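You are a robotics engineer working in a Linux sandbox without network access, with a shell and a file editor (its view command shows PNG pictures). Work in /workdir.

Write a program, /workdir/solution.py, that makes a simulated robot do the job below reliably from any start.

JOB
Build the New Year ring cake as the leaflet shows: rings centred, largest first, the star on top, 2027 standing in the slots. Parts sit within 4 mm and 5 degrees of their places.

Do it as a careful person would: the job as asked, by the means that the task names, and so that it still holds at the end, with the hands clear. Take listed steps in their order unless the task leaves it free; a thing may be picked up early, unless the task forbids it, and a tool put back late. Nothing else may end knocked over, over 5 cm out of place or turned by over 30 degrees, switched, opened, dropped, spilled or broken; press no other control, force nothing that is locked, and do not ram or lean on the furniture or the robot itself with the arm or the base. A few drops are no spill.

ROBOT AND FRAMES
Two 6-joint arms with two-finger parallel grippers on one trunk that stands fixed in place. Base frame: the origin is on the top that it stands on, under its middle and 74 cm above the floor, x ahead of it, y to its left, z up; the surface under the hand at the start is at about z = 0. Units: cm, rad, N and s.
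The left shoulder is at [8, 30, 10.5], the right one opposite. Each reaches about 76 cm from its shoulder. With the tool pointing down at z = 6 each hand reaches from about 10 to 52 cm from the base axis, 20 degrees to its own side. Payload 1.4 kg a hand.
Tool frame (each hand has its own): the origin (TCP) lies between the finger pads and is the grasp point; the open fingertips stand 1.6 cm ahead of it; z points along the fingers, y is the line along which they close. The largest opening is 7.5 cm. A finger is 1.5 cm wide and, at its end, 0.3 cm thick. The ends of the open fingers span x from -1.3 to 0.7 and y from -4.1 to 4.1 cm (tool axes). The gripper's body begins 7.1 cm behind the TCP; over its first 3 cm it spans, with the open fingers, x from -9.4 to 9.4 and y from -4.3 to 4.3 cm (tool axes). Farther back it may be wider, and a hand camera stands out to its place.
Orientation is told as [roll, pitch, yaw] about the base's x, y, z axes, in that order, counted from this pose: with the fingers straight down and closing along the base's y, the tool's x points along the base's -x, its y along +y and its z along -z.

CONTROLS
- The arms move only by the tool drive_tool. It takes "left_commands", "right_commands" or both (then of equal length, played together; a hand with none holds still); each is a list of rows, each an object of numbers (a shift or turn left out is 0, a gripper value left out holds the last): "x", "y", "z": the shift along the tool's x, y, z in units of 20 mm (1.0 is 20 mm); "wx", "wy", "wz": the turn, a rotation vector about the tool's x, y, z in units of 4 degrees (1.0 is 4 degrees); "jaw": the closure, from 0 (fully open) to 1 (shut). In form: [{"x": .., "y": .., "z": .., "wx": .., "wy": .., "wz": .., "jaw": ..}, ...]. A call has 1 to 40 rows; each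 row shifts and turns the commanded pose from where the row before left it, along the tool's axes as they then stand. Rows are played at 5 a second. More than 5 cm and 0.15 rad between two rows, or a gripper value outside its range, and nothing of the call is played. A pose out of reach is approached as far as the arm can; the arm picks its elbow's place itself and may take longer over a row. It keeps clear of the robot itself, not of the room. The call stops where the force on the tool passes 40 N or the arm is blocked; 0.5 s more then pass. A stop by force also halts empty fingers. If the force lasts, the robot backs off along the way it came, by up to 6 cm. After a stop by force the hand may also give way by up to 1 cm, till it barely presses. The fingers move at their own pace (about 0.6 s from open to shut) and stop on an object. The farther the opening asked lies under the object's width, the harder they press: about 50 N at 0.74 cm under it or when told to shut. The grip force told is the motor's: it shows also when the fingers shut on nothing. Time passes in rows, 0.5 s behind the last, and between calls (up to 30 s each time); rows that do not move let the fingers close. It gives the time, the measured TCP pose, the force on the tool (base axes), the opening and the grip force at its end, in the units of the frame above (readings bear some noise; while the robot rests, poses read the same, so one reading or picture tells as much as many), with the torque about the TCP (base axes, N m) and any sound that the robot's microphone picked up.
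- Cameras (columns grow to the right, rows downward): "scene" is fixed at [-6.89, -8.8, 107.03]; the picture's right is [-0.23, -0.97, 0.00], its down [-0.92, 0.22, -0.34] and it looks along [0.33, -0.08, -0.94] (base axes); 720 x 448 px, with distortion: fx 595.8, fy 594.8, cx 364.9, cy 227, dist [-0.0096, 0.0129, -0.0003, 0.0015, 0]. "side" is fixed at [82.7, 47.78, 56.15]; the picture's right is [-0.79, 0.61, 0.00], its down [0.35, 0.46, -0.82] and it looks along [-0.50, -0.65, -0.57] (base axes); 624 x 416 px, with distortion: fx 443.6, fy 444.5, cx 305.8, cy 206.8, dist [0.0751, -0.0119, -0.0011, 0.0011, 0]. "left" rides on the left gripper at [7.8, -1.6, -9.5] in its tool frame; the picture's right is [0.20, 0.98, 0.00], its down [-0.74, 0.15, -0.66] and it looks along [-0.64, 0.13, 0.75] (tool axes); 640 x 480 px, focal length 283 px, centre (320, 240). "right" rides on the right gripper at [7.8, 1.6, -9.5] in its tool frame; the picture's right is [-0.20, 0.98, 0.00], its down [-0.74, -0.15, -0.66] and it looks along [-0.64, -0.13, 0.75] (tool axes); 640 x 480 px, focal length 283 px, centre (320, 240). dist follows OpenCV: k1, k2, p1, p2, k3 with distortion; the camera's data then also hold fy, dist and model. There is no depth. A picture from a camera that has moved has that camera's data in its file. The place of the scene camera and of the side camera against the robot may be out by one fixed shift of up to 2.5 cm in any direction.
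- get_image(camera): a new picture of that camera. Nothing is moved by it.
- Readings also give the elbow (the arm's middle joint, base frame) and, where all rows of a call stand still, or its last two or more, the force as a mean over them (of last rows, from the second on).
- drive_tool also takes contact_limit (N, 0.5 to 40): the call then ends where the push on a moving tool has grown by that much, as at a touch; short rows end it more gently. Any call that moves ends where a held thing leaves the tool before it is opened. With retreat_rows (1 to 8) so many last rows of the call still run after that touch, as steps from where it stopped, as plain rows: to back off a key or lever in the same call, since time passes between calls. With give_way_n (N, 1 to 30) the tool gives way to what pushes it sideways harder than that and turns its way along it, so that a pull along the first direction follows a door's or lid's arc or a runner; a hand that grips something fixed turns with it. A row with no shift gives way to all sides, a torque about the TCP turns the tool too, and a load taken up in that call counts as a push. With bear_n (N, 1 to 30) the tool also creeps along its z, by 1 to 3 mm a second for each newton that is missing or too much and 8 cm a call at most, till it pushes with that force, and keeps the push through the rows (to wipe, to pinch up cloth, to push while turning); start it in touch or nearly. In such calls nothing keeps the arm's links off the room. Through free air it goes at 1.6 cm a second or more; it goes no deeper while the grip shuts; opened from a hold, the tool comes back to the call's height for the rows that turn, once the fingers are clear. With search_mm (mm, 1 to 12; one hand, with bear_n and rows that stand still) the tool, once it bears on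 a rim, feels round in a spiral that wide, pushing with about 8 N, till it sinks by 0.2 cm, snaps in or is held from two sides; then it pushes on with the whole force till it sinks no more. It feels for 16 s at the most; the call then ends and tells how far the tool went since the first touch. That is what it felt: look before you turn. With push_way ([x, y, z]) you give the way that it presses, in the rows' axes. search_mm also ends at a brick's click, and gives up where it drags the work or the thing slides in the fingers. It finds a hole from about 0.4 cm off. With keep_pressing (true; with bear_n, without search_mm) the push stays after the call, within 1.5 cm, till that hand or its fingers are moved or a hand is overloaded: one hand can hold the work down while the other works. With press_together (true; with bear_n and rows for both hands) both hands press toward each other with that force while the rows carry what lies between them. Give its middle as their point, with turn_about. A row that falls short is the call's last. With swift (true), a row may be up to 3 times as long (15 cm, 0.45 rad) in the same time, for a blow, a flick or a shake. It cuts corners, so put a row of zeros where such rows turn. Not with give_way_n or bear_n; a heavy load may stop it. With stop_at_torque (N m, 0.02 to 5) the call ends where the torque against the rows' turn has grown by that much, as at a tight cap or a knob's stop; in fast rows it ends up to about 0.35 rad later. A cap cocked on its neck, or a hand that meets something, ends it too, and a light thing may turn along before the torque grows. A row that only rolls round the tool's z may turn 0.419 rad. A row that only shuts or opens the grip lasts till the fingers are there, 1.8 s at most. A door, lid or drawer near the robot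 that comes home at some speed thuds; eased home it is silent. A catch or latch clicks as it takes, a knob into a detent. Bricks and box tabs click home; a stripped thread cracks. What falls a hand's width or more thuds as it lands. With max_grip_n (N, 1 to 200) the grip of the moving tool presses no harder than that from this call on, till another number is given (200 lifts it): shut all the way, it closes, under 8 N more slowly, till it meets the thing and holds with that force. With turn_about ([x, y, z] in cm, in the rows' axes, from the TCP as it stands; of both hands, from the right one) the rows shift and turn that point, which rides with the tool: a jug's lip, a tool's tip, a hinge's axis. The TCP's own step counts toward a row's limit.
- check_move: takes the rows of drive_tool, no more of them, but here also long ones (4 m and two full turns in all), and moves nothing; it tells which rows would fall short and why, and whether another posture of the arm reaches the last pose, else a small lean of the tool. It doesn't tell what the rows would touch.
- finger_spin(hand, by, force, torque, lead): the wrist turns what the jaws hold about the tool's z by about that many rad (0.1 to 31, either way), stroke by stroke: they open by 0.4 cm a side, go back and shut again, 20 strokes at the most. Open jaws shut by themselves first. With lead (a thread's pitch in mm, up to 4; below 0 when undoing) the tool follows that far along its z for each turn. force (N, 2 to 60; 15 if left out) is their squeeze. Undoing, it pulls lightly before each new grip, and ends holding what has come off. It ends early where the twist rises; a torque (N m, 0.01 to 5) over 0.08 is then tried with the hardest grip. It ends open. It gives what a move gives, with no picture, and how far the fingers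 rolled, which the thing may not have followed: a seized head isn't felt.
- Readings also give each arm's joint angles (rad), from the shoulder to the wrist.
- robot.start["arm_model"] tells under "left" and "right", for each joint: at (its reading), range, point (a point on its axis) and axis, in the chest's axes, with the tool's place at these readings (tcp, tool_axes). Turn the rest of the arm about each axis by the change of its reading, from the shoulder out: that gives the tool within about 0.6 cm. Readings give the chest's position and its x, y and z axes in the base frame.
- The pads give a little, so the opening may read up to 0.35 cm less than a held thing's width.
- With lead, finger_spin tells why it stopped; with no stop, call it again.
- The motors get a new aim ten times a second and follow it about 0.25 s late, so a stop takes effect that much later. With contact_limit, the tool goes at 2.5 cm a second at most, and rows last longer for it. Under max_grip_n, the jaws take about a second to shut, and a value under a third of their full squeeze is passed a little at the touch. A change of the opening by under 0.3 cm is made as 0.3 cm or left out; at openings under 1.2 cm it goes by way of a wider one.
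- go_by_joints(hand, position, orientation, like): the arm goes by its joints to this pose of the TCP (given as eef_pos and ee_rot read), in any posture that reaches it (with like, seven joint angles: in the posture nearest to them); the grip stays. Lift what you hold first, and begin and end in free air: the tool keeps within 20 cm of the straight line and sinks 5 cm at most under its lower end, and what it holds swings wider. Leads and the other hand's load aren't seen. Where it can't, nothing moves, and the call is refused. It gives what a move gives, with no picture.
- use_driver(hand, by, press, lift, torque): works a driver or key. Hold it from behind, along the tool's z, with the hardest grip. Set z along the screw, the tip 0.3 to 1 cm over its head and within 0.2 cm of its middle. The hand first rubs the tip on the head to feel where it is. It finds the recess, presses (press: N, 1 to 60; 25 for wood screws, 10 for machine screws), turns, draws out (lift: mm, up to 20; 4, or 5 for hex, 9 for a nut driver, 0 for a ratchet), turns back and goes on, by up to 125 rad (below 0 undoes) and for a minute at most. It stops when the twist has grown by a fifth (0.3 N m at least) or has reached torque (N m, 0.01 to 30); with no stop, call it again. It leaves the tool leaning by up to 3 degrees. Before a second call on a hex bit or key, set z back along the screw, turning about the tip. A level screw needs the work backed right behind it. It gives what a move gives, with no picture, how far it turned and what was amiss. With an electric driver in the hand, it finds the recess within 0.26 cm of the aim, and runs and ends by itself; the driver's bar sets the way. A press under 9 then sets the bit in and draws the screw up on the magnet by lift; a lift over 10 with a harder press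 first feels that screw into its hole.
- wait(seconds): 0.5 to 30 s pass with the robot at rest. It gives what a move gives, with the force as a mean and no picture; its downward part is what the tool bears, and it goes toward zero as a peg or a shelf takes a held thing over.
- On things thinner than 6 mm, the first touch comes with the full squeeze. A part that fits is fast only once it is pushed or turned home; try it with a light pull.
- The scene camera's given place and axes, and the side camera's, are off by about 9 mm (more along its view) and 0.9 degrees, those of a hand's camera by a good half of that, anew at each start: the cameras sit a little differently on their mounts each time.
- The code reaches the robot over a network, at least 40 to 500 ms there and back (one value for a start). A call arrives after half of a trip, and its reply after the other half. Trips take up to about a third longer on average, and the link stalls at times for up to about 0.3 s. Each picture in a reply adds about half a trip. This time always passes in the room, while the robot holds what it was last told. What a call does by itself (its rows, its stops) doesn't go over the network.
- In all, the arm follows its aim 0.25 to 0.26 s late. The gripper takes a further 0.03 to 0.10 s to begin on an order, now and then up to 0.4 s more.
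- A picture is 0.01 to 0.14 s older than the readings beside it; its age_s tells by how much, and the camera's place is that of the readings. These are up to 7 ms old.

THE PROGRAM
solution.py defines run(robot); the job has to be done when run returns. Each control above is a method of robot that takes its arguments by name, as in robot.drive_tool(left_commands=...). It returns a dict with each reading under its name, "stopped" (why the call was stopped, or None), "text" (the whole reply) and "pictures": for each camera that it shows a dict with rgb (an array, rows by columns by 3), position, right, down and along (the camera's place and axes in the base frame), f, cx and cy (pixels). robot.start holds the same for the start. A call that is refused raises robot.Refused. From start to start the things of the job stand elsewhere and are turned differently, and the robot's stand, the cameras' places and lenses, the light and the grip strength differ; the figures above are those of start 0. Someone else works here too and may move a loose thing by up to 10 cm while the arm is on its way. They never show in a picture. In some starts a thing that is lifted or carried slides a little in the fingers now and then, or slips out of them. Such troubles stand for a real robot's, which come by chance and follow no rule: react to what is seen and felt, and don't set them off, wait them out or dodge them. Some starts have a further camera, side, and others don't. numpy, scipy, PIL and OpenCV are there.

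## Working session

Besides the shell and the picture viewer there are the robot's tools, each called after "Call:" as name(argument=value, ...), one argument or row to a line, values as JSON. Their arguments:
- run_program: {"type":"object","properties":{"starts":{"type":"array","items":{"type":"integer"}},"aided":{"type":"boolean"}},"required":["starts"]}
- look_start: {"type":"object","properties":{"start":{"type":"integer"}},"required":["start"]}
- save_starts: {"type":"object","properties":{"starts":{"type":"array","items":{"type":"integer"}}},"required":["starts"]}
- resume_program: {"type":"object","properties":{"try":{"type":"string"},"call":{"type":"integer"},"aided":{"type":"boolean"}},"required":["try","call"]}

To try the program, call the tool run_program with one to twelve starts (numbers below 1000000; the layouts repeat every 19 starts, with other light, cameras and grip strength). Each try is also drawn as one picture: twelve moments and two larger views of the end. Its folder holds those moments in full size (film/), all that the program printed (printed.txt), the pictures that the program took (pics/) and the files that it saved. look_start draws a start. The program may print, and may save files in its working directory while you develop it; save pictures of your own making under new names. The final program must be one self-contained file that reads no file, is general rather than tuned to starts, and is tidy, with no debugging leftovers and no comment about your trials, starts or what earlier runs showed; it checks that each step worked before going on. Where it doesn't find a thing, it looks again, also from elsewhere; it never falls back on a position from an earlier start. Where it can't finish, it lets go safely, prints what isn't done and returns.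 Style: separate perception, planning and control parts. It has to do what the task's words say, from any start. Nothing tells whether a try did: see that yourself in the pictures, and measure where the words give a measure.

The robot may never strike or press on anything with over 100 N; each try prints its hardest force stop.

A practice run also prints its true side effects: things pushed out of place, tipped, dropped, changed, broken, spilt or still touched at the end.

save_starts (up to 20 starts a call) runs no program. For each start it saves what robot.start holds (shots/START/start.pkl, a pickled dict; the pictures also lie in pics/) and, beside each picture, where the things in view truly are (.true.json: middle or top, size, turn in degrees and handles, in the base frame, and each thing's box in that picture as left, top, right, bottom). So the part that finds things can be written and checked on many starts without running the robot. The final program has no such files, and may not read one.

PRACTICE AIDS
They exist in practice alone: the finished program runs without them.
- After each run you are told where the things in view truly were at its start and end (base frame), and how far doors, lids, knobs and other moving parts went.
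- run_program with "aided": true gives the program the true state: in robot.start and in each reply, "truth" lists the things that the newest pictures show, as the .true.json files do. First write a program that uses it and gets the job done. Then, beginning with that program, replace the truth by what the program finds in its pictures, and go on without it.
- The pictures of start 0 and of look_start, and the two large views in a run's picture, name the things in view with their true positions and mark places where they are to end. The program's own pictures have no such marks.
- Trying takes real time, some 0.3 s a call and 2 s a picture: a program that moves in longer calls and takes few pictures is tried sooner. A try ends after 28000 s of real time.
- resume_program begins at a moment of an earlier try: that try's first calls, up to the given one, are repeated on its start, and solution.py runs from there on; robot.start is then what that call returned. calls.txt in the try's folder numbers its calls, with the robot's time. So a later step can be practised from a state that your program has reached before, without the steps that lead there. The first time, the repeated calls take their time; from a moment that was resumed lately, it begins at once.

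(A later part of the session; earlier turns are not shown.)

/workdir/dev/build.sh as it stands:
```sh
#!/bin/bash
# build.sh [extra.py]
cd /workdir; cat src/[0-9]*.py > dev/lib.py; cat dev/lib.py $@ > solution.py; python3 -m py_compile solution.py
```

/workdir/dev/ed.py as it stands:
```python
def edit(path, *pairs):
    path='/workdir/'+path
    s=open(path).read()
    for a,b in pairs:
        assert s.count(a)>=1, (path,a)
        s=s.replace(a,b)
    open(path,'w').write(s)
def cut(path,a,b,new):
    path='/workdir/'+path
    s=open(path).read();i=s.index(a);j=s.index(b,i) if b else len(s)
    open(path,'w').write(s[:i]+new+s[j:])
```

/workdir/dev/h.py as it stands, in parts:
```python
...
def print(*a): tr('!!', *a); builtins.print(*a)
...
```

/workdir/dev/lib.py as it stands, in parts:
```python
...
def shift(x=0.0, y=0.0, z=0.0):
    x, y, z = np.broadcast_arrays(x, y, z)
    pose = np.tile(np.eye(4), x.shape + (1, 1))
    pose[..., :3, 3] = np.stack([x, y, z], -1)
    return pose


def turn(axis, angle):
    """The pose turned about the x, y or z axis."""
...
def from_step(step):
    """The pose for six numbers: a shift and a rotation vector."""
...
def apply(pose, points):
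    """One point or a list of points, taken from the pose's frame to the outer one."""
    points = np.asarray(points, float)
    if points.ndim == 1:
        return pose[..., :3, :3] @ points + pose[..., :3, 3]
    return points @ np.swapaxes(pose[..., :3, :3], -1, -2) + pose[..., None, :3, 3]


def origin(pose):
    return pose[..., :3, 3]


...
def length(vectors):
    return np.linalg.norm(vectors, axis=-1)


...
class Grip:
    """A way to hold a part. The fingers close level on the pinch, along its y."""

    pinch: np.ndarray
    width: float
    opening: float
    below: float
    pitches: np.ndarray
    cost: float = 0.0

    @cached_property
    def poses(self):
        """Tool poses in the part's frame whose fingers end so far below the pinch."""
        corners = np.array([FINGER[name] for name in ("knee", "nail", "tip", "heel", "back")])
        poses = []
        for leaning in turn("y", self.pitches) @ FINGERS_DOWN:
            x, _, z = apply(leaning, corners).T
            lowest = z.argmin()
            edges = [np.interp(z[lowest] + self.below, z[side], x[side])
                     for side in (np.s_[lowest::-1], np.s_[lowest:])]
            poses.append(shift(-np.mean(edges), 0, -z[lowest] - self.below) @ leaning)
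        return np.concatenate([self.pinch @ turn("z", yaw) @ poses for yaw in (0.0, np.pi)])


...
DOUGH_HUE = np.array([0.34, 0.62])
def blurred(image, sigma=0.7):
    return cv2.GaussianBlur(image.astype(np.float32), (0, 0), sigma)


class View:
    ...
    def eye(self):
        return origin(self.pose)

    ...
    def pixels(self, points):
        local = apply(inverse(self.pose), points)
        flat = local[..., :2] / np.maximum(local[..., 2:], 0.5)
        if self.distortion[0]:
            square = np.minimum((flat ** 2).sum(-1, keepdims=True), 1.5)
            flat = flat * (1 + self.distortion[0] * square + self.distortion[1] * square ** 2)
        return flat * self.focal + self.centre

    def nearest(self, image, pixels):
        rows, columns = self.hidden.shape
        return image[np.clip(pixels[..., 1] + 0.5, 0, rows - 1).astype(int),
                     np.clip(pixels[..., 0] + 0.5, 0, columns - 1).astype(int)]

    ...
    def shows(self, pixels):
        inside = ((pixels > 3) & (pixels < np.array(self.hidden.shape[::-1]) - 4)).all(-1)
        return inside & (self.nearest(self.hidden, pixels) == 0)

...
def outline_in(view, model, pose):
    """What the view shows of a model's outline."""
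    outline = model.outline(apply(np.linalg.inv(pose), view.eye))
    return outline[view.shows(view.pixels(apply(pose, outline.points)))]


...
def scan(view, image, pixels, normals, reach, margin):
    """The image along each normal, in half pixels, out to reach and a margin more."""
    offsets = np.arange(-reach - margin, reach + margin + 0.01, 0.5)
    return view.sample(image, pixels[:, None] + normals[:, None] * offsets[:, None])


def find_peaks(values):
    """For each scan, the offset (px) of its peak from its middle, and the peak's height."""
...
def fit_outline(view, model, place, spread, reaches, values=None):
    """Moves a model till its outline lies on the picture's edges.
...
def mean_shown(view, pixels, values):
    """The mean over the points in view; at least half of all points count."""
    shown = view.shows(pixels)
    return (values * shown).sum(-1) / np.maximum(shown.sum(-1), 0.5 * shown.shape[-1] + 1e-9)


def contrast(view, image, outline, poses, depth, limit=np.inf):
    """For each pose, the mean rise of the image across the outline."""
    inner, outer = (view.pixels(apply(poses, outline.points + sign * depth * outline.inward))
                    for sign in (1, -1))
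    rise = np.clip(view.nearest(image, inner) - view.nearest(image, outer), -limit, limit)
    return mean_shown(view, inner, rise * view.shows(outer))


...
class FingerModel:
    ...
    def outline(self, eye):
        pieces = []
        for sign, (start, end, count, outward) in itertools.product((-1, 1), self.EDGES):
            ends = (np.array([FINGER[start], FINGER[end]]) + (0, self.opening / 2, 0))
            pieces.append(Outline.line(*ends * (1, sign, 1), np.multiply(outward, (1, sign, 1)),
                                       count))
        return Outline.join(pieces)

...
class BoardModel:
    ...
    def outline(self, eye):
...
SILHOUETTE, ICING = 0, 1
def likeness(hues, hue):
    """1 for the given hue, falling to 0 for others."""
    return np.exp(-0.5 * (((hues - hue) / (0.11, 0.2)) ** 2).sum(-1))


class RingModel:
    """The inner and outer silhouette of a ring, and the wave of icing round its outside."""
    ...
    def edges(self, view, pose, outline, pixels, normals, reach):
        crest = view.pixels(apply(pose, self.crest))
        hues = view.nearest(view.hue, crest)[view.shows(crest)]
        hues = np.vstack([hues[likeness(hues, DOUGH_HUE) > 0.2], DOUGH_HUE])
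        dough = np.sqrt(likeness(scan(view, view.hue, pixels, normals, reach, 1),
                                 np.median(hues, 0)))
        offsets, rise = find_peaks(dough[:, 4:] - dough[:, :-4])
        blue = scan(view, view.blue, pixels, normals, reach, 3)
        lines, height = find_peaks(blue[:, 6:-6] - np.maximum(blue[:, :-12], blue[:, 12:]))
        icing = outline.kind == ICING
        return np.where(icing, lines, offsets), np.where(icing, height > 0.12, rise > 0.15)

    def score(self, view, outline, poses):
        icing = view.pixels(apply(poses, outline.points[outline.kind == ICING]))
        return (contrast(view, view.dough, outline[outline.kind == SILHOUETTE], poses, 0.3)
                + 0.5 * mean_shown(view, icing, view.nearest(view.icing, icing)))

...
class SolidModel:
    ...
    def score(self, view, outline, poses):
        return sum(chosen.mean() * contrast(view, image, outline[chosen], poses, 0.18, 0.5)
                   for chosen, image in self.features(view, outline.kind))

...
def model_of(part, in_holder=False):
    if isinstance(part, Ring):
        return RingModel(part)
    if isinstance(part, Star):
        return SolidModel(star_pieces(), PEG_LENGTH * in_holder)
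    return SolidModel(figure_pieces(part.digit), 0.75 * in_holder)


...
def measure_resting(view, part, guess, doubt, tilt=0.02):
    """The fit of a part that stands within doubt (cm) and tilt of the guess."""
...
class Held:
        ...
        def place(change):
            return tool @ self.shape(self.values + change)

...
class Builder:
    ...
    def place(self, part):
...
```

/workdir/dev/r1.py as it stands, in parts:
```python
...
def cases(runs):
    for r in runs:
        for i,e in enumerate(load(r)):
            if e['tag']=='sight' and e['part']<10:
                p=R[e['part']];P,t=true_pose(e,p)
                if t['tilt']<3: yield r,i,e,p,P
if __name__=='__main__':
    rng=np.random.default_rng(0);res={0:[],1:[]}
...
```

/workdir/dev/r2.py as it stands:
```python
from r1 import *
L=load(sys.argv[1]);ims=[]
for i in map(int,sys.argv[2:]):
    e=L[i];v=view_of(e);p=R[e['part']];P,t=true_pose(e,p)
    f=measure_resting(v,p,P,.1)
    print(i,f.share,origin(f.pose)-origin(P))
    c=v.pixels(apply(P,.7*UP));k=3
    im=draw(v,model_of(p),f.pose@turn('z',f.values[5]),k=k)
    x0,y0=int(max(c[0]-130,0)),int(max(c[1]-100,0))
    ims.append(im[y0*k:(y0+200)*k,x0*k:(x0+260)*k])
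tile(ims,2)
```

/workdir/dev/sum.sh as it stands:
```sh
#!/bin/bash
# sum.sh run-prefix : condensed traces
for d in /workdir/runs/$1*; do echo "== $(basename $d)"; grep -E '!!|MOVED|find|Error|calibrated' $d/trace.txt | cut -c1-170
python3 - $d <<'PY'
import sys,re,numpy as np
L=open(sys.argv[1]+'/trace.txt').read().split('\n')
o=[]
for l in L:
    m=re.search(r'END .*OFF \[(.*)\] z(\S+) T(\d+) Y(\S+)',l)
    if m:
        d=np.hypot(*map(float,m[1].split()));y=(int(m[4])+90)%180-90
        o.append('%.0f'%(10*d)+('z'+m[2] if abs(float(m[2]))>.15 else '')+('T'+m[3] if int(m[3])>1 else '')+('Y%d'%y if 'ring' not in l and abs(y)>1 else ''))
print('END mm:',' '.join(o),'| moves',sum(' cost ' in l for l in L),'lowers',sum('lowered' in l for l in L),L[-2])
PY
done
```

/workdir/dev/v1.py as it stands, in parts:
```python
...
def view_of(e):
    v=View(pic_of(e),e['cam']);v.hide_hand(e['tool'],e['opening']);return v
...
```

Call:
run_program(
  starts=[1,3,6],
  aided=true,
)

```text
start 1: the program ran to its end; ended at 451 s after 220 calls; force stops 0; side effects: none; picture: runs/025_start1/film.png
truly, at the start (base frame, cm): slate cake board middle [40.4, -20.8, 1.0], turned -93.0 degrees; almond ring middle [23.5, 13.7, 1.1], turned -91.0 degrees; almond ring middle [44.8, -60.0, 1.1], turned -95.0 degrees; almond ring middle [39.5, 1.8, 1.1], turned -91.0 degrees; almond ring middle [32.3, -46.5, 1.1], turned -95.0 degrees; almond ring middle [25.7, -60.7, 1.1], turned -95.0 degrees; almond ring middle [42.9, 16.5, 1.1], turned -91.0 degrees; almond ring middle [23.5, 13.7, 1.1], turned -91.0 degrees; almond ring middle [44.8, -60.0, 1.1], turned -95.0 degrees; almond ring middle [39.5, 1.8, 1.1], turned -91.0 degrees; almond ring middle [32.3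, -46.5, 1.1], turned -95.0 degrees; chocolate star topper middle [19.5, -1.2, 3.9], turned -91.0 degrees; chocolate figure two middle [19.8, -17.6, 3.7], turned -93.0 degrees; chocolate figure zero middle [19.1, -29.6, 3.7], turned -93.0 degrees; chocolate figure two middle [19.5, -23.6, 3.7], turned -93.0 degrees; chocolate figure seven middle [20.1, -11.7, 3.7], turned -93.0 degrees
truly, at the end (base frame, cm): slate cake board middle [40.4, -20.8, 1.0], turned -93.0 degrees; almond ring middle [43.0, -21.0, 1.9], turned -169.0 degrees; almond ring middle [43.1, -20.7, 3.3], turned -36.0 degrees; almond ring middle [42.9, -20.9, 4.7], turned -137.0 degrees; almond ring middle [43.3, -21.1, 6.1], turned -44.0 degrees; almond ring middle [25.7, -60.7, 1.1], turned -95.0 degrees; almond ring middle [42.9, 16.5, 1.1], turned -91.0 degrees; almond ring middle [23.5, 13.7, 1.1], turned -91.0 degrees; almond ring middle [44.8, -60.0, 1.1], turned -95.0 degrees; almond ring middle [39.5, 1.8, 1.1], turned -91.0 degrees; almond ring middle [32.3, -46.5, 1.1], turned -95.0 degrees; chocolate star topper middle [19.5, -1.2, 3.9], turned -91.0 degrees; chocolate figure two middle [19.8, -17.6, 3.7], turned -93.0 degrees; chocolate figure zero middle [19.1, -29.6, 3.7], turned -93.0 degrees; chocolate figure two middle [19.5, -23.6, 3.7], turned -93.0 degrees; chocolate figure seven middle [20.1, -11.7, 3.7], turned -93.0 degrees
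the 14.8 cm ring is not where it was
the 14.8 cm ring is not where it was
the 12.4 cm ring is not where it was
the 12.4 cm ring is not where it was
the 12.4 cm ring is not where it was
the 12.4 cm ring is not where it was
the 12.4 cm ring is not where it was
the 12.4 cm ring is not where it was
the 12.4 cm ring is not where it was
the 12.4 cm ring is not where it was
the 12.4 cm ring is not where it was
the 12.4 cm ring is not where it was
 run
    try: b.build()
         ~~~~~~~^^
  File "solution.py", line 1784, in build
    self.place(part)
    ~~~~~~~~~~^^^^^^
  File "solution.py", line 1808, in place
    raise Trouble(f"{part.name} could not be put in its place")
<run_path>.Trouble: the 12.4 cm ring could not be put in its place

start 3: the program ran to its end; ended at 588 s after 397 calls; force stops 0; side effects: none; picture: runs/025_start3/film.png
truly, at the start (base frame, cm): slate cake board middle [41.5, -21.0, 1.0], turned -90.0 degrees; almond ring middle [29.1, 13.2, 1.1], turned -90.0 degrees; almond ring middle [46.2, -58.1, 1.1], turned -83.0 degrees; almond ring middle [45.5, 1.8, 1.1], turned -90.0 degrees; almond ring middle [31.3, -47.4, 1.1], turned -83.0 degrees; almond ring middle [27.6, -62.7, 1.1], turned -83.0 degrees; almond ring middle [48.4, 16.6, 1.1], turned -90.0 degrees; almond ring middle [29.1, 13.2, 1.1], turned -90.0 degrees; almond ring middle [46.2, -58.1, 1.1], turned -83.0 degrees; almond ring middle [45.5, 1.8, 1.1], turned -90.0 degrees; almond ring middle [31.3, -47.4, 1.1], turned -83.0 degrees; chocolate star topper middle [25.5, -1.8, 3.9], turned -90.0 degrees; chocolate figure two middle [19.0, -19.9, 3.7], turned -77.0 degrees; chocolate figure zero middle [21.7, -31.6, 3.7], turned -77.0 degrees;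 chocolate figure two middle [20.4, -25.7, 3.7], turned -77.0 degrees; chocolate figure seven middle [17.7, -14.1, 3.7], turned -77.0 degrees
truly, at the end (base frame, cm): slate cake board middle [41.5, -21.0, 1.0], turned -90.0 degrees; almond ring middle [44.1, -20.9, 1.9], turned -164.0 degrees; almond ring middle [44.0, -21.0, 3.3], turned -59.0 degrees; almond ring middle [44.1, -20.8, 4.7], turned -90.0 degrees; almond ring middle [44.1, -20.9, 6.1], turned -43.0 degrees; almond ring middle [44.1, -21.0, 7.5], turned -16.0 degrees; almond ring middle [48.4, 16.6, 1.1], turned -90.0 degrees; almond ring middle [29.1, 13.2, 1.1], turned -90.0 degrees; almond ring middle [46.2, -58.1, 1.1], turned -83.0 degrees; almond ring middle [45.5, 1.8, 1.1], turned -90.0 degrees; almond ring middle [31.3, -47.4, 1.1], turned -83.0 degrees; chocolate star topper middle [25.5, -1.8, 3.9], turned -90.0 degrees; chocolate figure two middle [19.0, -19.9, 3.7], turned -77.0 degrees; chocolate figure zero middle [21.7, -31.6, 3.7], turned -77.0 degrees; chocolate figure two middle [20.4, -25.7, 3.7], turned -77.0 degrees; chocolate figure seven middle [17.7, -14.1, 3.7], turned -77.0 degrees
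the right arm was stopped: stopped in row 1 (right hand): the held thing left the tool; the commanded pose is now the measured one
the left camera did not see enough of the board
the left camera did not see enough of the board
the left camera did not see enough of the board
the left camera did not see enough of the board
the left camera did not see enough of the board
the left camera did not see enough of the board
the left camera did not see enough of the board
the left camera did not see enough of the board
the left camera did not see enough of the board
the left camera did not see enough of the board
 run
    try: b.build()
         ~~~~~~~^^
  File "solution.py", line 1784, in build
    self.place(part)
    ~~~~~~~~~~^^^^^^
  File "solution.py", line 1808, in place
    raise Trouble(f"{part.name} could not be put in its place")
<run_path>.Trouble: the 10.0 cm ring could not be put in its place

start 6: the program ran to its end; ended at 783 s after 623 calls; force stops 0; side effects: none; picture: runs/025_start6/film.png
truly, at the start (base frame, cm): slate cake board middle [36.5, -26.0, 1.0], turned -90.0 degrees; almond ring middle [24.5, 8.5, 1.1], turned -92.0 degrees; almond ring middle [46.8, -66.1, 1.1], turned -104.0 degrees; almond ring middle [40.4, -3.6, 1.1], turned -92.0 degrees; almond ring middle [36.7, -50.7, 1.1], turned -104.0 degrees; almond ring middle [27.8, -63.6, 1.1], turned -104.0 degrees; almond ring middle [43.9, 11.1, 1.1], turned -92.0 degrees; almond ring middle [24.5, 8.5, 1.1], turned -92.0 degrees; almond ring middle [46.8, -66.1, 1.1], turned -104.0 degrees; almond ring middle [40.4, -3.6, 1.1], turned -92.0 degrees; almond ring middle [36.7, -50.7, 1.1], turned -104.0 degrees; chocolate star topper middle [20.2, -6.3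, 3.9], turned -92.0 degrees; chocolate figure two middle [19.4, -23.7, 3.7], turned -97.0 degrees; chocolate figure zero middle [17.9, -35.7, 3.7], turned -97.0 degrees; chocolate figure two middle [18.7, -29.7, 3.7], turned -97.0 degrees; chocolate figure seven middle [20.1, -17.8, 3.7], turned -97.0 degrees
truly, at the end (base frame, cm): slate cake board middle [36.5, -26.0, 1.0], turned -90.0 degrees; almond ring middle [39.1, -26.0, 1.9], turned -149.0 degrees; almond ring middle [39.0, -26.0, 3.3], turned -33.0 degrees; almond ring middle [39.1, -25.9, 4.7], turned -106.0 degrees; almond ring middle [39.0, -26.0, 6.1], turned -75.0 degrees; almond ring middle [39.0, -26.0, 7.5], turned -44.0 degrees; almond ring middle [39.0, -26.1, 8.9], turned -134.0 degrees; almond ring middle [39.1, -26.0, 10.3], turned -120.0 degrees; almond ring middle [39.1, -25.9, 11.7], turned -71.0 degrees; almond ring middle [39.0, -26.2, 13.1], turned -105.0 degrees; almond ring middle [38.8, -26.0, 14.5], turned -75.0 degrees; chocolate star topper middle [38.8, -25.9, 17.6], turned -91.0 degrees; chocolate figure two middle [26.3, -28.4, 4.1], turned -90.0 degrees; chocolate figure zero middle [26.3, -23.5, 4.1], turned -90.0 degrees; chocolate figure two middle [26.3, -18.4, 4.1], turned -90.0 degrees; chocolate figure seven middle [26.3, -33.5, 4.1], turned -91.0 degrees
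the 13.6 cm ring is not where it was
```

```bash
cd /workdir; dev/sum.sh 025
```

```text
== 025_start1
  49 calibrated right 9 [-0.61  0.3 ] [ 0.49  0.17 -0.49 -1.07  2.17 -0.35]
 156 !! the 14.8 cm ring is not where it was
 164 find {'name': 'almond ring', 'centre': [43.1, -20.7, 3.3], 'size': [14.8, 14.8, 1.4], 'yaw': -36.0, 'tilt': 0, 'foot_top_z': [2.6, 4.0]}
 171 !! the 14.8 cm ring is not where it was
 178 find {'name': 'almond ring', 'centre': [43.1, -20.7, 3.3], 'size': [14.8, 14.8, 1.4], 'yaw': -36.0, 'tilt': 0, 'foot_top_z': [2.6, 4.0]}
 292 !! the 12.4 cm ring is not where it was
 299 find {'name': 'almond ring', 'centre': [43.2, -20.8, 6.1], 'size': [12.4, 12.4, 1.4], 'yaw': -47.0, 'tilt': 0, 'foot_top_z': [5.4, 6.8]}
 336 !! the 12.4 cm ring is not where it was
 342 find {'name': 'almond ring', 'centre': [43.3, -21.1, 6.1], 'size': [12.4, 12.4, 1.4], 'yaw': -44.0, 'tilt': 0, 'foot_top_z': [5.4, 6.8]}
 349 !! the 12.4 cm ring is not where it was
 356 find {'name': 'almond ring', 'centre': [43.3, -21.1, 6.1], 'size': [12.4, 12.4, 1.4], 'yaw': -44.0, 'tilt': 0, 'foot_top_z': [5.4, 6.8]}
 363 !! the 12.4 cm ring is not where it was
 370 find {'name': 'almond ring', 'centre': [43.3, -21.1, 6.1], 'size': [12.4, 12.4, 1.4], 'yaw': -44.0, 'tilt': 0, 'foot_top_z': [5.4, 6.8]}
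 378 !! the 12.4 cm ring is not where it was
 385 find {'name': 'almond ring', 'centre': [43.3, -21.1, 6.1], 'size': [12.4, 12.4, 1.4], 'yaw': -44.0, 'tilt': 0, 'foot_top_z': [5.4, 6.8]}
 392 !! the 12.4 cm ring is not where it was
 399 find {'name': 'almond ring', 'centre': [43.3, -21.1, 6.1], 'size': [12.4, 12.4, 1.4], 'yaw': -44.0, 'tilt': 0, 'foot_top_z': [5.4, 6.8]}
 406 !! the 12.4 cm ring is not where it was
 413 find {'name': 'almond ring', 'centre': [43.3, -21.1, 6.1], 'size': [12.4, 12.4, 1.4], 'yaw': -44.0, 'tilt': 0, 'foot_top_z': [5.4, 6.8]}
 420 !! the 12.4 cm ring is not where it was
 427 find {'name': 'almond ring', 'centre': [43.3, -21.1, 6.1], 'size': [12.4, 12.4, 1.4], 'yaw': -44.0, 'tilt': 0, 'foot_top_z': [5.4, 6.8]}
 434 !! the 12.4 cm ring is not where it was
 442 find {'name': 'almond ring', 'centre': [43.3, -21.1, 6.1], 'size': [12.4, 12.4, 1.4], 'yaw': -44.0, 'tilt': 0, 'foot_top_z': [5.4, 6.8]}
 449 !! the 12.4 cm ring is not where it was
END mm: 1 3 0 4 433z-6.4 374z-7.8 397z-9.2 391z-10.6 230z-12.0 277z-13.4 306z-13.8Y2 118z-0.4 163z-0.4 106z-0.4 188z-0.4 | moves 15 lowers 0  450 cpu 19
== 025_start3
  42 calibrated right 9 [ 0.61 -0.03] [0.31 0.01 0.93 0.92 1.19 0.68]
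 112 !! the right arm was stopped: stopped in row 1 (right hand): the held thing left the tool; the commanded pose is now the measured one
 116 find {'name': 'almond ring', 'centre': [46.6, -58.0, 1.1], 'size': [14.8, 14.8, 1.4], 'yaw': -83.0, 'tilt': 0, 'foot_top_z': [0.4, 1.8]}
 354 !! the left camera did not see enough of the board
 380 !! the left camera did not see enough of the board
 406 !! the left camera did not see enough of the board
 431 !! the left camera did not see enough of the board
 457 !! the left camera did not see enough of the board
 482 !! the left camera did not see enough of the board
 509 !! the left camera did not see enough of the board
 535 !! the left camera did not see enough of the board
 560 !! the left camera did not see enough of the board
 585 !! the left camera did not see enough of the board
END mm: 1 0 2 1 1 379z-7.8 373z-9.2 372z-10.6 228z-12.0 293z-13.4 267z-13.8 138z-0.4Y13 162z-0.4Y13 111z-0.4Y13 198z-0.4Y13 | moves 7 lowers 0  588 cpu 54
== 025_start6
  43 calibrated right 9 [-0.82  0.1 ] [ 0.01 -0.16  0.1  -1.75 -0.34 -3.64]
 174 !! the 13.6 cm ring is not where it was
 180 find {'name': 'almond ring', 'centre': [39.2, -26.0, 4.7], 'size': [13.6, 13.6, 1.4], 'yaw': -106.0, 'tilt': 0, 'foot_top_z': [4.0, 5.4]}
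END mm: 1 0 1 0 0 1 1 1 2 2 2 1 1 1 1 | moves 20 lowers 12  783 cpu 48
```

```bash
cd /workdir && sed -n '11,62p' runs/025_start1/trace.txt | cut -c1-175; echo; sed -n '11,16p' runs/025_start3/trace.txt | cut -c1-175; grep -A14 ' the star ' runs/025_start6/trace.txt | head -32 | cut -c1-175
```

```text
 101 the 14.8 cm ring right cost 2.8 width 1.5 pitch -0.3 [ 44.8 -60.    0.4] -> [ 42.9  -20.93   2.6 ]
 106     #18 rest 1.5  0.93/161 step [-0.23 -0.28  0.11] err [-0.24 -0.27  0.11] T1/0 
 109     #19 rest 0.4  0.96/147 step [-0.09 -0.01 -0.04] err [-0.32 -0.28  0.07] T0/0 
 115     #20 held 0.80 1.16/3 [ 0.2  -0.05  0.16 -0.02 -0.01 -0.03  0.87] err [-0.53 -1.05  0.2 ] T1/0 
 122     #21 held 0.53 1.16/4 [ 0.16 -0.06  0.14  0.02 -0.05 -0.03  0.86] err [-0.41 -0.42  1.15] T65/65 
 129     #22 held 0.56 1.16/3 [ 0.17 -0.08  0.11  0.02 -0.05 -0.03  0.86] err [ 0.19 -0.33  0.91] T65/67 OFF [-3.7   4.23] z-1.7 T67 Y77
 136     #23 held 0.57 1.16/3 [ 0.17 -0.02  0.27 -0.04 -0.01 -0.02  0.84] err [ 0.65 -0.93 -0.09] T1/1 OFF [-1.5   1.73] z-0.1 T1 Y59
 142     #24 held 0.49 1.16/4 [ 0.17 -0.01  0.24 -0.04  0.01 -0.01  0.85] err [ 0.65 -0.89 -0.08] T2/1 OFF [0.2  0.13] z-0.1 T1 Y57
 146     #25 held 0.48 1.16/3 [ 0.17  0.    0.24 -0.05  0.01 -0.01  0.85] err [ 0.59 -0.91 -0.1 ] T2/1 OFF [0.2  0.23] z-0.1 T1 Y57
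 153     #26 rest 0.5  0.46/91 step [ 0.15 -0.07 -0.25] err [ 0.01 -0.35 -0.25] T1/0 OFF [0.2  0.23] z0.0 T0 Y57
 153 the 14.8 cm ring right cost 1.0 width 1.5 pitch -0.1 [ 43.1  -21.06   2.35] -> [ 42.9  -20.93   2.6 ]
 156     #27 rest 1.5  0.38/65 step [ 0.07 -0.78  0.19] err [ 0.06 -1.14 -0.06] T0/0 
 156 !! the 14.8 cm ring is not where it was
 164 find {'name': 'almond ring', 'centre': [43.1, -20.7, 3.3], 'size': [14.8, 14.8, 1.4], 'yaw': -36.0, 'tilt': 0, 'foot_top_z': [2.6, 4.0]}
 164 the 14.8 cm ring right cost 1.2 width 1.5 pitch -0.1 [ 43.1 -20.7   2.6] -> [ 42.9  -20.93   2.6 ]
 171     #29 rest 1.5  0.29/49 step [ 0.02 -0.98  0.03] err [ 0.01 -0.98  0.03] T0/0 
 171 !! the 14.8 cm ring is not where it was
 178 find {'name': 'almond ring', 'centre': [43.1, -20.7, 3.3], 'size': [14.8, 14.8, 1.4], 'yaw': -36.0, 'tilt': 0, 'foot_top_z': [2.6, 4.0]}
 178 the 13.6 cm ring right cost 2.0 width 1.5 pitch -0.2 [39.5  1.8  0.4] -> [ 42.9  -20.93   4.  ]
 186     #31 rest 1.5  0.88/188 step [-0.06  0.12 -0.01] err [-0.06  0.12 -0.01] T0/0 
 193     #32 rest 0.4  0.85/175 step [-0.02  0.03  0.03] err [-0.07  0.15  0.02] T0/0 
 201     #33 held 0.78 1.24/4 [-0.07 -0.03  0.19 -0.01  0.    0.04  0.89] err [-0.35  0.72  0.03] T0/0 
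 208     #34 held 0.47 1.20/2 [-0.08 -0.04  0.09  0.    0.03  0.04  0.89] err [-0.16  0.48  0.69] T65/65 
 214     #35 held 0.59 1.20/3 [-0.07 -0.02  0.19  0.    0.04  0.03  0.88] err [0.08 0.28 0.48] T65/66 OFF [-2.7  -4.77] z-1.2 T66 Y-63
 221     #36 held 0.50 1.20/3 [-0.08 -0.03  0.19  0.01  0.04  0.04  0.88] err [0.34 0.75 0.  ] T2/1 OFF [-0.6  -1.57] z0.0 T1 Y-43
 227     #37 held 0.58 1.20/2 [-0.09 -0.05  0.06 -0.    0.02  0.05  0.89] err [ 0.42  0.47 -0.15] T0/0 OFF [0.1  0.03] z0.0 T0 Y-43
 233     #38 rest 0.5  0.62/143 step [-0.02  0.11 -0.2 ] err [-0.05  0.04 -0.2 ] T0/0 OFF [0.   0.03] z0.0 T0 Y-44
 233 the 12.4 cm ring right cost 1.7 width 1.5 pitch -0.1 [ 32.3 -46.5   0.4] -> [ 42.9  -20.93   5.4 ]
 238     #39 rest 1.5  0.84/166 step [-0.15 -0.26 -0.1 ] err [-0.15 -0.25 -0.1 ] T0/0 
 245     #40 rest 0.4  0.84/163 step [-0.08  0.03  0.01] err [-0.23 -0.23 -0.08] T0/0 
 251     #41 held 0.83 1.34/4 [ 0.02 -0.04  0.18 -0.01 -0.01  0.    0.87] err [-0.2  -0.92 -0.17] T0/1 
 259     #42 held 0.79 1.36/3 [ 0.01 -0.03  0.18  0.01 -0.03  0.    0.87] err [-0.2  -0.47  0.71] T59/59 
 264     #43 held 0.51 1.36/3 [ 0.01 -0.03  0.14  0.02 -0.03  0.    0.86] err [ 0.25 -0.33  0.6 ] T60/60 OFF [-2.8   3.33] z0.1 T60 Y48
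 271     #44 held 0.52 1.36/4 [ 0.01 -0.04  0.1  -0.01 -0.01  0.    0.87] err [ 0.41 -0.71 -0.17] T0/0 OFF [-0.9   1.23] z0.0 T0 Y46
 277     #45 held 0.57 1.36/3 [ 0.02 -0.03  0.09 -0.03  0.    0.01  0.88] err [ 0.42 -0.46 -0.18] T2/1 OFF [-0.1  -0.07] z0.0 T1 Y46
 281     #46 held 0.57 1.36/3 [ 0.02 -0.02  0.11 -0.02 -0.    0.01  0.88] err [ 0.36 -0.49 -0.15] T1/0 OFF [0.2  0.03] z0.0 T0 Y46
 285     #47 held 0.56 1.36/3 [ 0.01 -0.01  0.09 -0.04  0.    0.01  0.87] err [ 0.44 -0.49 -0.17] T2/1 OFF [0.3  0.03] z-0.1 T1 Y46
 292     #48 rest 0.5  0.25/45 step [-0.43 -0.78  0.14] err [-0.5  -0.89  0.14] T1/0 OFF [0.3  0.13] z0.0 T0 Y46
 292 !! the 12.4 cm ring is not where it was
 299 find {'name': 'almond ring', 'centre': [43.2, -20.8, 6.1], 'size': [12.4, 12.4, 1.4], 'yaw': -47.0, 'tilt': 0, 'foot_top_z': [5.4, 6.8]}
 299 the 12.4 cm ring right cost 1.2 width 1.5 pitch -0.2 [ 43.2 -20.8   5.4] -> [ 42.9  -20.93   5.4 ]
 305     #50 rest 1.5  0.63/137 step [-0.01  0.04 -0.21] err [-0.02  0.04 -0.21] T0/0 
 309     #51 rest 0.4  0.58/113 step [-0.04 -0.02  0.07] err [-0.06  0.02 -0.14] T0/0 
 317     #52 held 0.39 1.20/2 [ 0.16 -0.   -0.01 -0.   -0.    0.    0.88] err [-0.03  0.65 -0.12] T0/0 OFF [0.6  0.03] z0.0 T0 Y49
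 323     #53 held 0.25 1.20/3 [ 0.16 -0.   -0.01 -0.   -0.    0.    0.88] err [-0.04  0.75  0.26] T1/4 OFF [0.9  0.03] z0.0 T4 Y48
 327     #54 held 0.19 1.20/4 [ 0.16 -0.   -0.01 -0.   -0.    0.    0.88] err [-0.12  0.75  0.14] T1/4 OFF [1.   0.03] z0.0 T4 Y49
 330     #55 held 0.23 1.20/3 [ 0.16 -0.   -0.01 -0.   -0.    0.    0.88] err [-0.13  0.72  0.13] T0/2 OFF [ 0.4  -0.17] z-0.2 T2 Y49
 336     #56 rest 0.5  0.29/62 step [-0.4   1.59 -0.16] err [-0.82  1.65 -0.16] T1/0 OFF [ 0.4  -0.17] z0.0 T0 Y49
 336 !! the 12.4 cm ring is not where it was
 342 find {'name': 'almond ring', 'centre': [43.3, -21.1, 6.1], 'size': [12.4, 12.4, 1.4], 'yaw': -44.0, 'tilt': 0, 'foot_top_z': [5.4, 6.8]}
 342 the 12.4 cm ring right cost 1.4 width 1.5 pitch -0.2 [ 43.3 -21.1   5.4] -> [ 42.9  -20.93   5.4 ]
 349     #58 rest 1.5  0.30/55 step [-0.41 -0.67 -0.05] err [-0.41 -0.67 -0.05] T0/0 

  95     #18 rest 0.5  0.80/205 step [-0.01  0.02 -0.01] err [-0.05  0.08 -0.01] T0/0 OFF [0.1 0. ] z0.0 T0 Y-74
  95 the 14.8 cm ring right cost 2.6 width 1.5 pitch -0.3 [ 46.2 -58.1   0.4] -> [ 44.  -21.    2.6]
  99     #19 rest 1.5  0.90/221 step [-0.22 -0.39  0.03] err [-0.22 -0.38  0.03] T0/0 
 101     #20 rest 0.4  0.89/199 step [-0.05 -0.01 -0.01] err [-0.27 -0.39  0.02] T1/0 
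 112 !! the right arm was stopped: stopped in row 1 (right hand): the held thing left the tool; the commanded pose is now the measured one
 116 find {'name': 'almond ring', 'centre': [46.6, -58.0, 1.1], 'size': [14.8, 14.8, 1.4], 'yaw': -83.0, 'tilt': 0, 'foot_top_z': [0.4, 1.8]}
 488 the star right cost 1.9 width 4.3 pitch -0.3 [20.2 -6.3  0.4] -> [ 39.  -26.   14.2]
 491     #105 rest 1.5  0.84/123 step [ 0.18  0.1  -0.13] err [ 0.19  0.06 -0.18] T0/0 
 493     #106 rest 0.4  0.82/120 step [-0.02 -0.05 -0.03] err [ 0.23  0.01 -0.21] T1/0 
 498     #107 held 0.82 4.27/10 [ 0.09 -0.03  0.    0.    0.03  0.    1.  ] err [ 0.2   0.04 -0.18] T1/0 
 500     #108 held 0.89 4.27/11 [ 0.14 -0.04 -0.02  0.01  0.03  0.01  1.  ] err [ 0.21  0.02 -0.08] T1/0 
 504     #109 held 0.74 4.27/10 [ 0.14 -0.04 -0.04  0.    0.03  0.    1.  ] err [ 0.21 -0.17 -0.36] T1/0 OFF [-0.6  0. ] z2.8 T0 Y-1
 509     #110 held 0.72 4.27/11 [ 0.14 -0.04 -0.03  0.01  0.04  0.    1.  ] err [ 0.26 -0.19 -0.36] T0/1 OFF [-0.3  0.1] z1.8 T1 Y-1
 509     #110 rest 0.2  0.68/64 step [-0.02 -0.11  0.03] err [ 0.01 -0.06 -0.24] T0/0 
 509     seat [ 0.01 -0.06 -0.24]
 512     #111 held 0.70 4.27/10 [ 0.14 -0.04 -0.04  0.01  0.04  0.    1.  ] err [ 0.35 -0.2  -0.37] T0/2 OFF [-0.3  0.1] z1.5 T2 Y-1
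 512     #111 rest 0.2  0.69/65 step [ 0.04 -0.11  0.01] err [ 0.07 -0.06 -0.26] T0/0 
 512     seat [ 0.07 -0.06 -0.26]
 520     lowered to 0.11 [-0.7  0.2  1.1]
 520     #112 held 0.81 4.27/10 [ 0.14 -0.04 -0.02  0.01  0.05  0.    1.  ] err [ 0.3  -0.15 -0.34] T0/1 OFF [-0.3  0.1] z-0.1 T1 Y-1
 524     #113 rest 0.5  0.77/113 step [-0.11  0.04 -0.01] err [ 0.05 -0.13 -0.22] T0/0 OFF [-0.2  0.1] z-0.1 T0 Y-1
--
 783 END the star OFF [-0.2  0.1] z-0.1 T0 Y-1
 783 END a figure 2 OFF [0.05 0.11] z0.0 T0 Y0
 783 END a figure 0 OFF [ 0.05 -0.01] z0.0 T0 Y0
 783 END a figure 2 OFF [0.05 0.08] z0.0 T0 Y0
 783 END a figure 7 OFF [0.05 0.02] z0.0 T0 Y-1
 783 cpu 48
```

```bash
cd /workdir && grep -n -E '^ *(5[0-9]|6[0-9]) ' runs/025_start3/calls.txt | cut -c1-200 | head -24; head -3 runs/025_start3/calls.txt | cut -c1-200; cd dev; python3 r2.py 025_start1 26 27 48 56
```

```text
50:50 86.6 s drive_tool
51:51 87.6 s drive_tool
52:52 88.6 s drive_tool
53:53 88.7 s get_image
54:54 89.7 s drive_tool
55:55 91.5 s drive_tool
56:56 93.1 s drive_tool
57:57 94.7 s drive_tool
58:58 94.8 s get_image
59:59 98.8 s drive_tool
60:60 98.8 s get_image
61:61 101.0 s drive_tool
62:62 101.1 s get_image
63:63 102.9 s drive_tool
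64:64 103.9 s drive_tool
65:65 104.8 s drive_tool
66:66 107.5 s drive_tool
67:67 108.5 s drive_tool
68:68 110.1 s drive_tool
69:69 111.7 s drive_tool
1 0.9 s go_by_joints
2 5.7 s drive_tool
3 6.5 s go_by_joints
26 0.4900990099009901 [ 0.01 -0.12 -0.25]
27 0.7323232323232324 [ 0.01 -0.09 -0.26]
48 0.6368159203980099 [ 0.01 -0.17 -0.18]
56 0.5852534562211982 [-0.04  0.04 -0.18]
```

View /workdir/v/a.png

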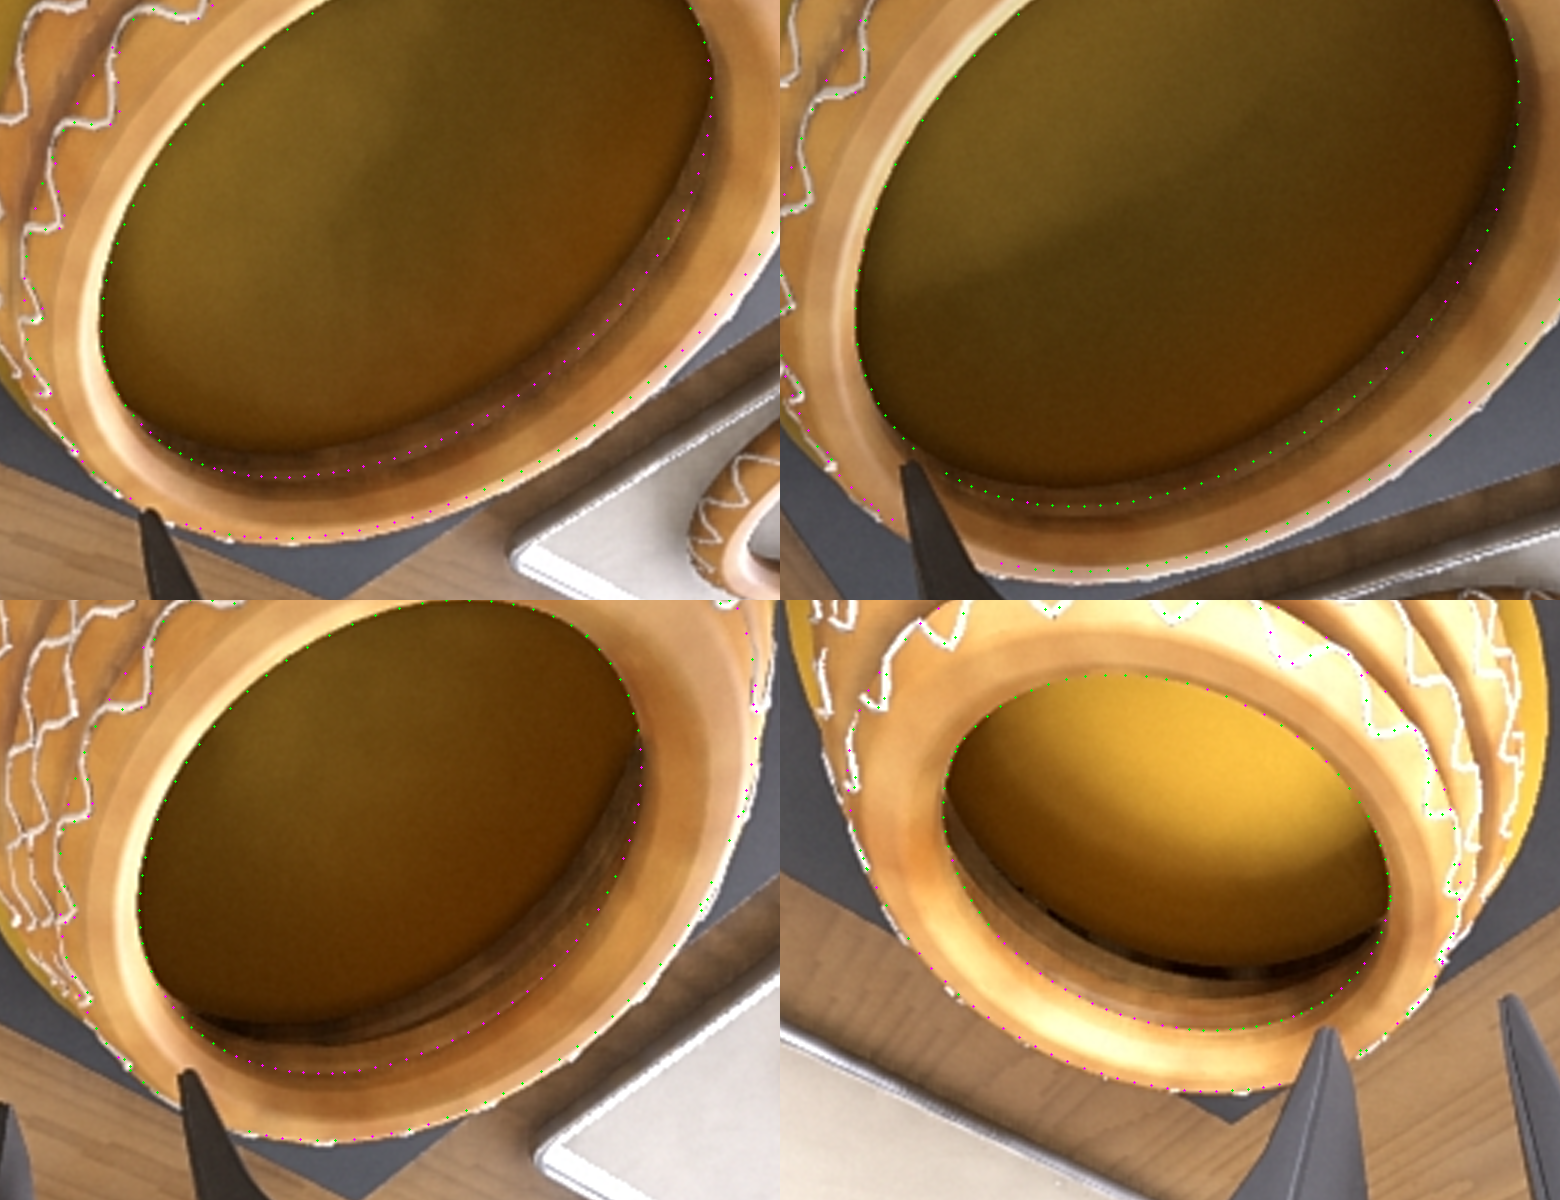

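```bash
cd /workdir/dev && cat > r4.py <<'EOF'
from r1 import *
import lib
def mk(mode):
    def edges(self, view, pose, outline, pixels, normals, reach):
        icing = outline.kind == ICING
        crest = view.pixels(apply(pose, self.crest))
        hues = view.nearest(view.hue, crest)[view.shows(crest)]
        hues = np.vstack([hues[likeness(hues, DOUGH_HUE) > 0.2], DOUGH_HUE])
        dough = np.sqrt(likeness(scan(view, view.hue, pixels, normals, reach, 1), np.median(hues, 0)))
        rise=dough[:, 4:] - dough[:, :-4]
        if mode['kind']!='old':
            if not hasattr(view,'lv'): view.lv=np.log(blurred(view.rgb,.6)+mode.get('c',25))
            c=scan(view,view.lv,pixels,normals,reach,1);d=c[:,4:]-c[:,:-4]
            if mode['kind']=='mag': g=length(d)
            if mode['kind']=='red': g=np.maximum(d[...,0],0)*1.5
            if mode['kind']=='rg': g=np.hypot(d[...,0],d[...,1])*1.2
            if mode['kind']=='warm': g=np.hypot(np.maximum(d[...,0],0)*1.5,2*(d[...,0]-d[...,1]))
            rise=mode.get('w',0)*rise+g if reach<=mode.get('r',99) else rise
        offsets, rise = find_peaks(rise)
        blue = scan(view, view.blue, pixels, normals, reach, 3)
        lines, height = find_peaks(blue[:, 6:-6] - np.maximum(blue[:, :-12], blue[:, 12:]))
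        return np.where(icing, lines, offsets), np.where(icing, height > 0.12, rise > mode.get('t',0.15))
    return edges
C=[(r,i,view_of(e),p,P) for r,i,e,p,P in cases(['024','025_start1','025_start3','025_start6'])]
def local(v,p,guess):
    m=model_of(p);spread=np.array([.5,.5,.25,.02,.02,10.]);place=lambda x: guess@from_step(x*(1,1,1,1,1,0))@turn('z',x[...,5])
    trials=np.outer(np.arange(16)*np.pi/8/m.waves,np.eye(6)[-1]);o=outline_in(v,m,guess)
    return fit_outline(v,m,place,spread,(8,5,3,2),trials[m.score(v,o,place(trials)).argmax()])
if __name__=='__main__':
  for mode in [dict(kind='old'),dict(kind='mag'),dict(kind='mag',r=3),dict(kind='mag',w=.5),dict(kind='red',w=.5),dict(kind='red',w=1),dict(kind='rg',w=.5),dict(kind='rg',w=.2),dict(kind='warm'),dict(kind='warm',w=.5)]:
    RingModel.edges=mk(mode);rng=np.random.default_rng(0);res={0:[],1:[]}
    for r,i,v,p,P in C:
        f=local(v,p,shift(*rng.normal(size=2)*.1)@P);res[int(P[2,3]>2)].append((f.share,*(origin(f.pose)-origin(P))))
    print(mode)
    for k in res:
        a=np.array(res[k]);print('  ',k,len(a),'share',np.percentile(a[:,0],[0,10,50]),'xy',np.percentile(length(a[:,1:3]),[50,90,100]),'z',np.percentile(a[:,3],[0,10,50,90,100]))
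EOF
python3 r4.py
```

```text
{'kind': 'old'}
   0 59 share [0.14 0.78 0.87] xy [0.26 0.37 0.48] z [-0.17 -0.09  0.06  0.24  0.49]
   1 48 share [0.51 0.58 0.67] xy [0.07 0.16 0.23] z [-0.27 -0.24 -0.19 -0.15 -0.07]
{'kind': 'mag'}
   0 59 share [0.25 0.8  0.87] xy [0.26 0.37 0.48] z [-0.16 -0.08  0.07  0.28  0.39]
   1 48 share [0.71 0.75 0.82] xy [0.08 0.17 0.24] z [-0.18 -0.16 -0.13 -0.06 -0.05]
{'kind': 'mag', 'r': 3}
   0 59 share [0.27 0.81 0.87] xy [0.25 0.37 0.48] z [-0.16 -0.08  0.07  0.28  0.51]
   1 48 share [0.56 0.73 0.81] xy [0.08 0.17 0.24] z [-0.25 -0.16 -0.13 -0.08 -0.05]
{'kind': 'mag', 'w': 0.5}
   0 59 share [0.26 0.84 0.9 ] xy [0.25 0.37 0.49] z [-0.16 -0.09  0.06  0.26  0.37]
   1 48 share [0.7  0.76 0.81] xy [0.06 0.15 0.22] z [-0.2  -0.18 -0.14 -0.07 -0.05]
{'kind': 'red', 'w': 0.5}
   0 59 share [0.29 0.84 0.9 ] xy [0.26 0.39 0.52] z [-0.2  -0.1   0.06  0.26  0.5 ]
   1 48 share [0.69 0.73 0.77] xy [0.07 0.16 0.22] z [-0.18 -0.17 -0.13 -0.06 -0.05]
{'kind': 'red', 'w': 1}
   0 59 share [0.25 0.84 0.9 ] xy [0.26 0.38 0.48] z [-0.19 -0.1   0.07  0.26  0.5 ]
   1 48 share [0.69 0.73 0.78] xy [0.06 0.16 0.23] z [-0.21 -0.18 -0.13 -0.06 -0.05]
{'kind': 'rg', 'w': 0.5}
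   0 59 share [0.28 0.86 0.9 ] xy [0.25 0.38 0.48] z [-0.15 -0.09  0.06  0.27  0.5 ]
   1 48 share [0.69 0.75 0.8 ] xy [0.07 0.16 0.22] z [-0.19 -0.17 -0.13 -0.06 -0.05]
{'kind': 'rg', 'w': 0.2}
   0 59 share [0.27 0.82 0.88] xy [0.25 0.38 0.48] z [-0.15 -0.09  0.07  0.27  0.48]
   1 48 share [0.68 0.74 0.82] xy [0.07 0.16 0.22] z [-0.18 -0.17 -0.12 -0.06 -0.04]
{'kind': 'warm'}
   0 59 share [0.29 0.79 0.9 ] xy [0.26 0.39 0.51] z [-0.17 -0.08  0.08  0.29  0.49]
   1 48 share [0.7  0.72 0.77] xy [0.08 0.17 0.23] z [-0.18 -0.16 -0.11 -0.05 -0.03]
{'kind': 'warm', 'w': 0.5}
   0 59 share [0.27 0.85 0.91] xy [0.26 0.38 0.48] z [-0.25 -0.09  0.06  0.27  0.51]
   1 48 share [0.68 0.74 0.8 ] xy [0.06 0.16 0.22] z [-0.21 -0.18 -0.13 -0.06 -0.05]
```

```bash
cd /workdir && cat > /tmp/e4.py <<'EOF'
import sys; sys.path.insert(0,'/workdir/dev')
from ed import *
edit('src/40_view.py',('''    @cached_property
    def dough(self):''','''    @cached_property
    def levels(self):
        return np.log(blurred(self.rgb, 0.6) + 25)

    @cached_property
    def dough(self):'''))
edit('src/44_ring.py',('''        offsets, rise = find_peaks(dough[:, 4:] - dough[:, :-4])
''','''        levels = scan(view, view.levels, pixels, normals, reach, 1)
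        offsets, rise = find_peaks(0.5 * (dough[:, 4:] - dough[:, :-4])
                                   + length(levels[:, 4:] - levels[:, :-4]))
'''))
EOF
python3 /tmp/e4.py; dev/build.sh; cd dev; cat > r5.py <<'EOF'
from r4 import *
import lib,time
def mks(mode):
    def score(self, view, outline, poses):
        icing = view.pixels(apply(poses, outline.points[outline.kind == ICING]))
        sil=outline[outline.kind == SILHOUETTE]
        s=mode.get('d',1)*contrast(view, view.dough, sil, poses, 0.3,mode.get('lim',9))+mode.get('i',.5)*mean_shown(view, icing, view.nearest(view.icing, icing))
        if mode.get('e'):
            if not hasattr(view,'plain'):
                k=np.ones((5,5),'u1');view.plain=np.log(blurred(cv2.morphologyEx(view.rgb,cv2.MORPH_OPEN,k),1.)+25)
            dp=mode.get('dp',.25)
            inner,outer=(view.pixels(apply(poses,sil.points+sg*dp*sil.inward)) for sg in (1,-1))
            d=view.nearest(view.plain,inner)-view.nearest(view.plain,outer)
            d=np.minimum(length(d),mode.get('cl',.6)) if mode.get('k')!='red' else np.clip(d[...,0],0,mode.get('cl',.6))
            s=s+mode['e']*mean_shown(view,inner,d*view.shows(outer))
        return s
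    return score
ref=[local(v,p,P) for r,i,v,p,P in C]
for (r,i,v,p,P),f in zip(C,ref):
    if f.share<.6 or (P[2,3]>2 and length((origin(f.pose)-origin(P))[:2])>.15): print(r,i,p.level,f.share,origin(f.pose)-origin(P))
for mode in [{},dict(e=1),dict(e=1,k='red'),dict(e=1,d=.3),dict(e=1,d=.5,i=.25),dict(e=1,d=.5,i=.25,k='red',cl=1),dict(e=1,d=.5,i=.25,cl=1),dict(e=1,d=.5,i=0,cl=1)]:
    RingModel.score=mks(mode);rng=np.random.default_rng(0);bad={0:[],1:[]};t0=time.time()
    for (r,i,v,p,P),f0 in zip(C,ref):
        if f0.share<.6 or (P[2,3]<2 and i%3): continue
        for doubt,sig in ((.5,.2),(1.5,.8)):
            f=measure_resting(v,p,shift(*rng.normal(size=2)*sig)@P,doubt)
            if length(origin(f.pose)-origin(f0.pose))>.12: bad[int(P[2,3]>2)].append(round(float(f.share),2))
    print(mode,bad,'%.0fs'%(time.time()-t0))
EOF
python3 r5.py
```

```text
024 33 2 0.7104072398190046 [-0.   -0.15 -0.06]
024 50 4 0.8805970149253731 [-0.12  0.13 -0.16]
024 53 4 0.7450980392156863 [-0.12  0.16 -0.15]
024 71 5 0.4126984126984127 [-0.65 -0.12 -0.26]
025_start1 48 3 0.785 [ 0.03 -0.17 -0.1 ]
025_start3 37 2 0.7647058823529411 [ 0.   -0.22 -0.07]
025_start3 46 3 0.893719806763285 [-0.1   0.11 -0.15]
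{} {0: [], 1: [0.41, 0.35, 0.38, 0.42, 0.44, 0.47, 0.37, 0.21, 0.34, 0.35, 0.48, 0.48, 0.5, 0.5, 0.49, 0.44, 0.44, 0.51, 0.45, 0.51, 0.47, 0.49, 0.55, 0.52, 0.47, 0.38]} 14s
{'e': 1} {0: [], 1: [0.45, 0.45, 0.47, 0.38, 0.48, 0.46, 0.47, 0.49, 0.38, 0.47, 0.56, 0.42, 0.56, 0.47, 0.41, 0.32, 0.49, 0.42, 0.48, 0.52]} 25s
{'e': 1, 'k': 'red'} {0: [], 1: [0.35, 0.43]} 23s
{'e': 1, 'd': 0.3} {0: [], 1: [0.46, 0.46, 0.32]} 22s
{'e': 1, 'd': 0.5, 'i': 0.25} {0: [], 1: [0.37, 0.36, 0.47, 0.48, 0.44, 0.36, 0.47, 0.54, 0.46, 0.48, 0.43, 0.46, 0.56, 0.46, 0.47]} 21s
{'e': 1, 'd': 0.5, 'i': 0.25, 'k': 'red', 'cl': 1} {0: [0.39, 0.4], 1: []} 20s
{'e': 1, 'd': 0.5, 'i': 0.25, 'cl': 1} {0: [], 1: [0.48, 0.5]} 21s
{'e': 1, 'd': 0.5, 'i': 0, 'cl': 1} {0: [], 1: [0.52, 0.44, 0.48, 0.4, 0.43, 0.49, 0.48]} 24s
```

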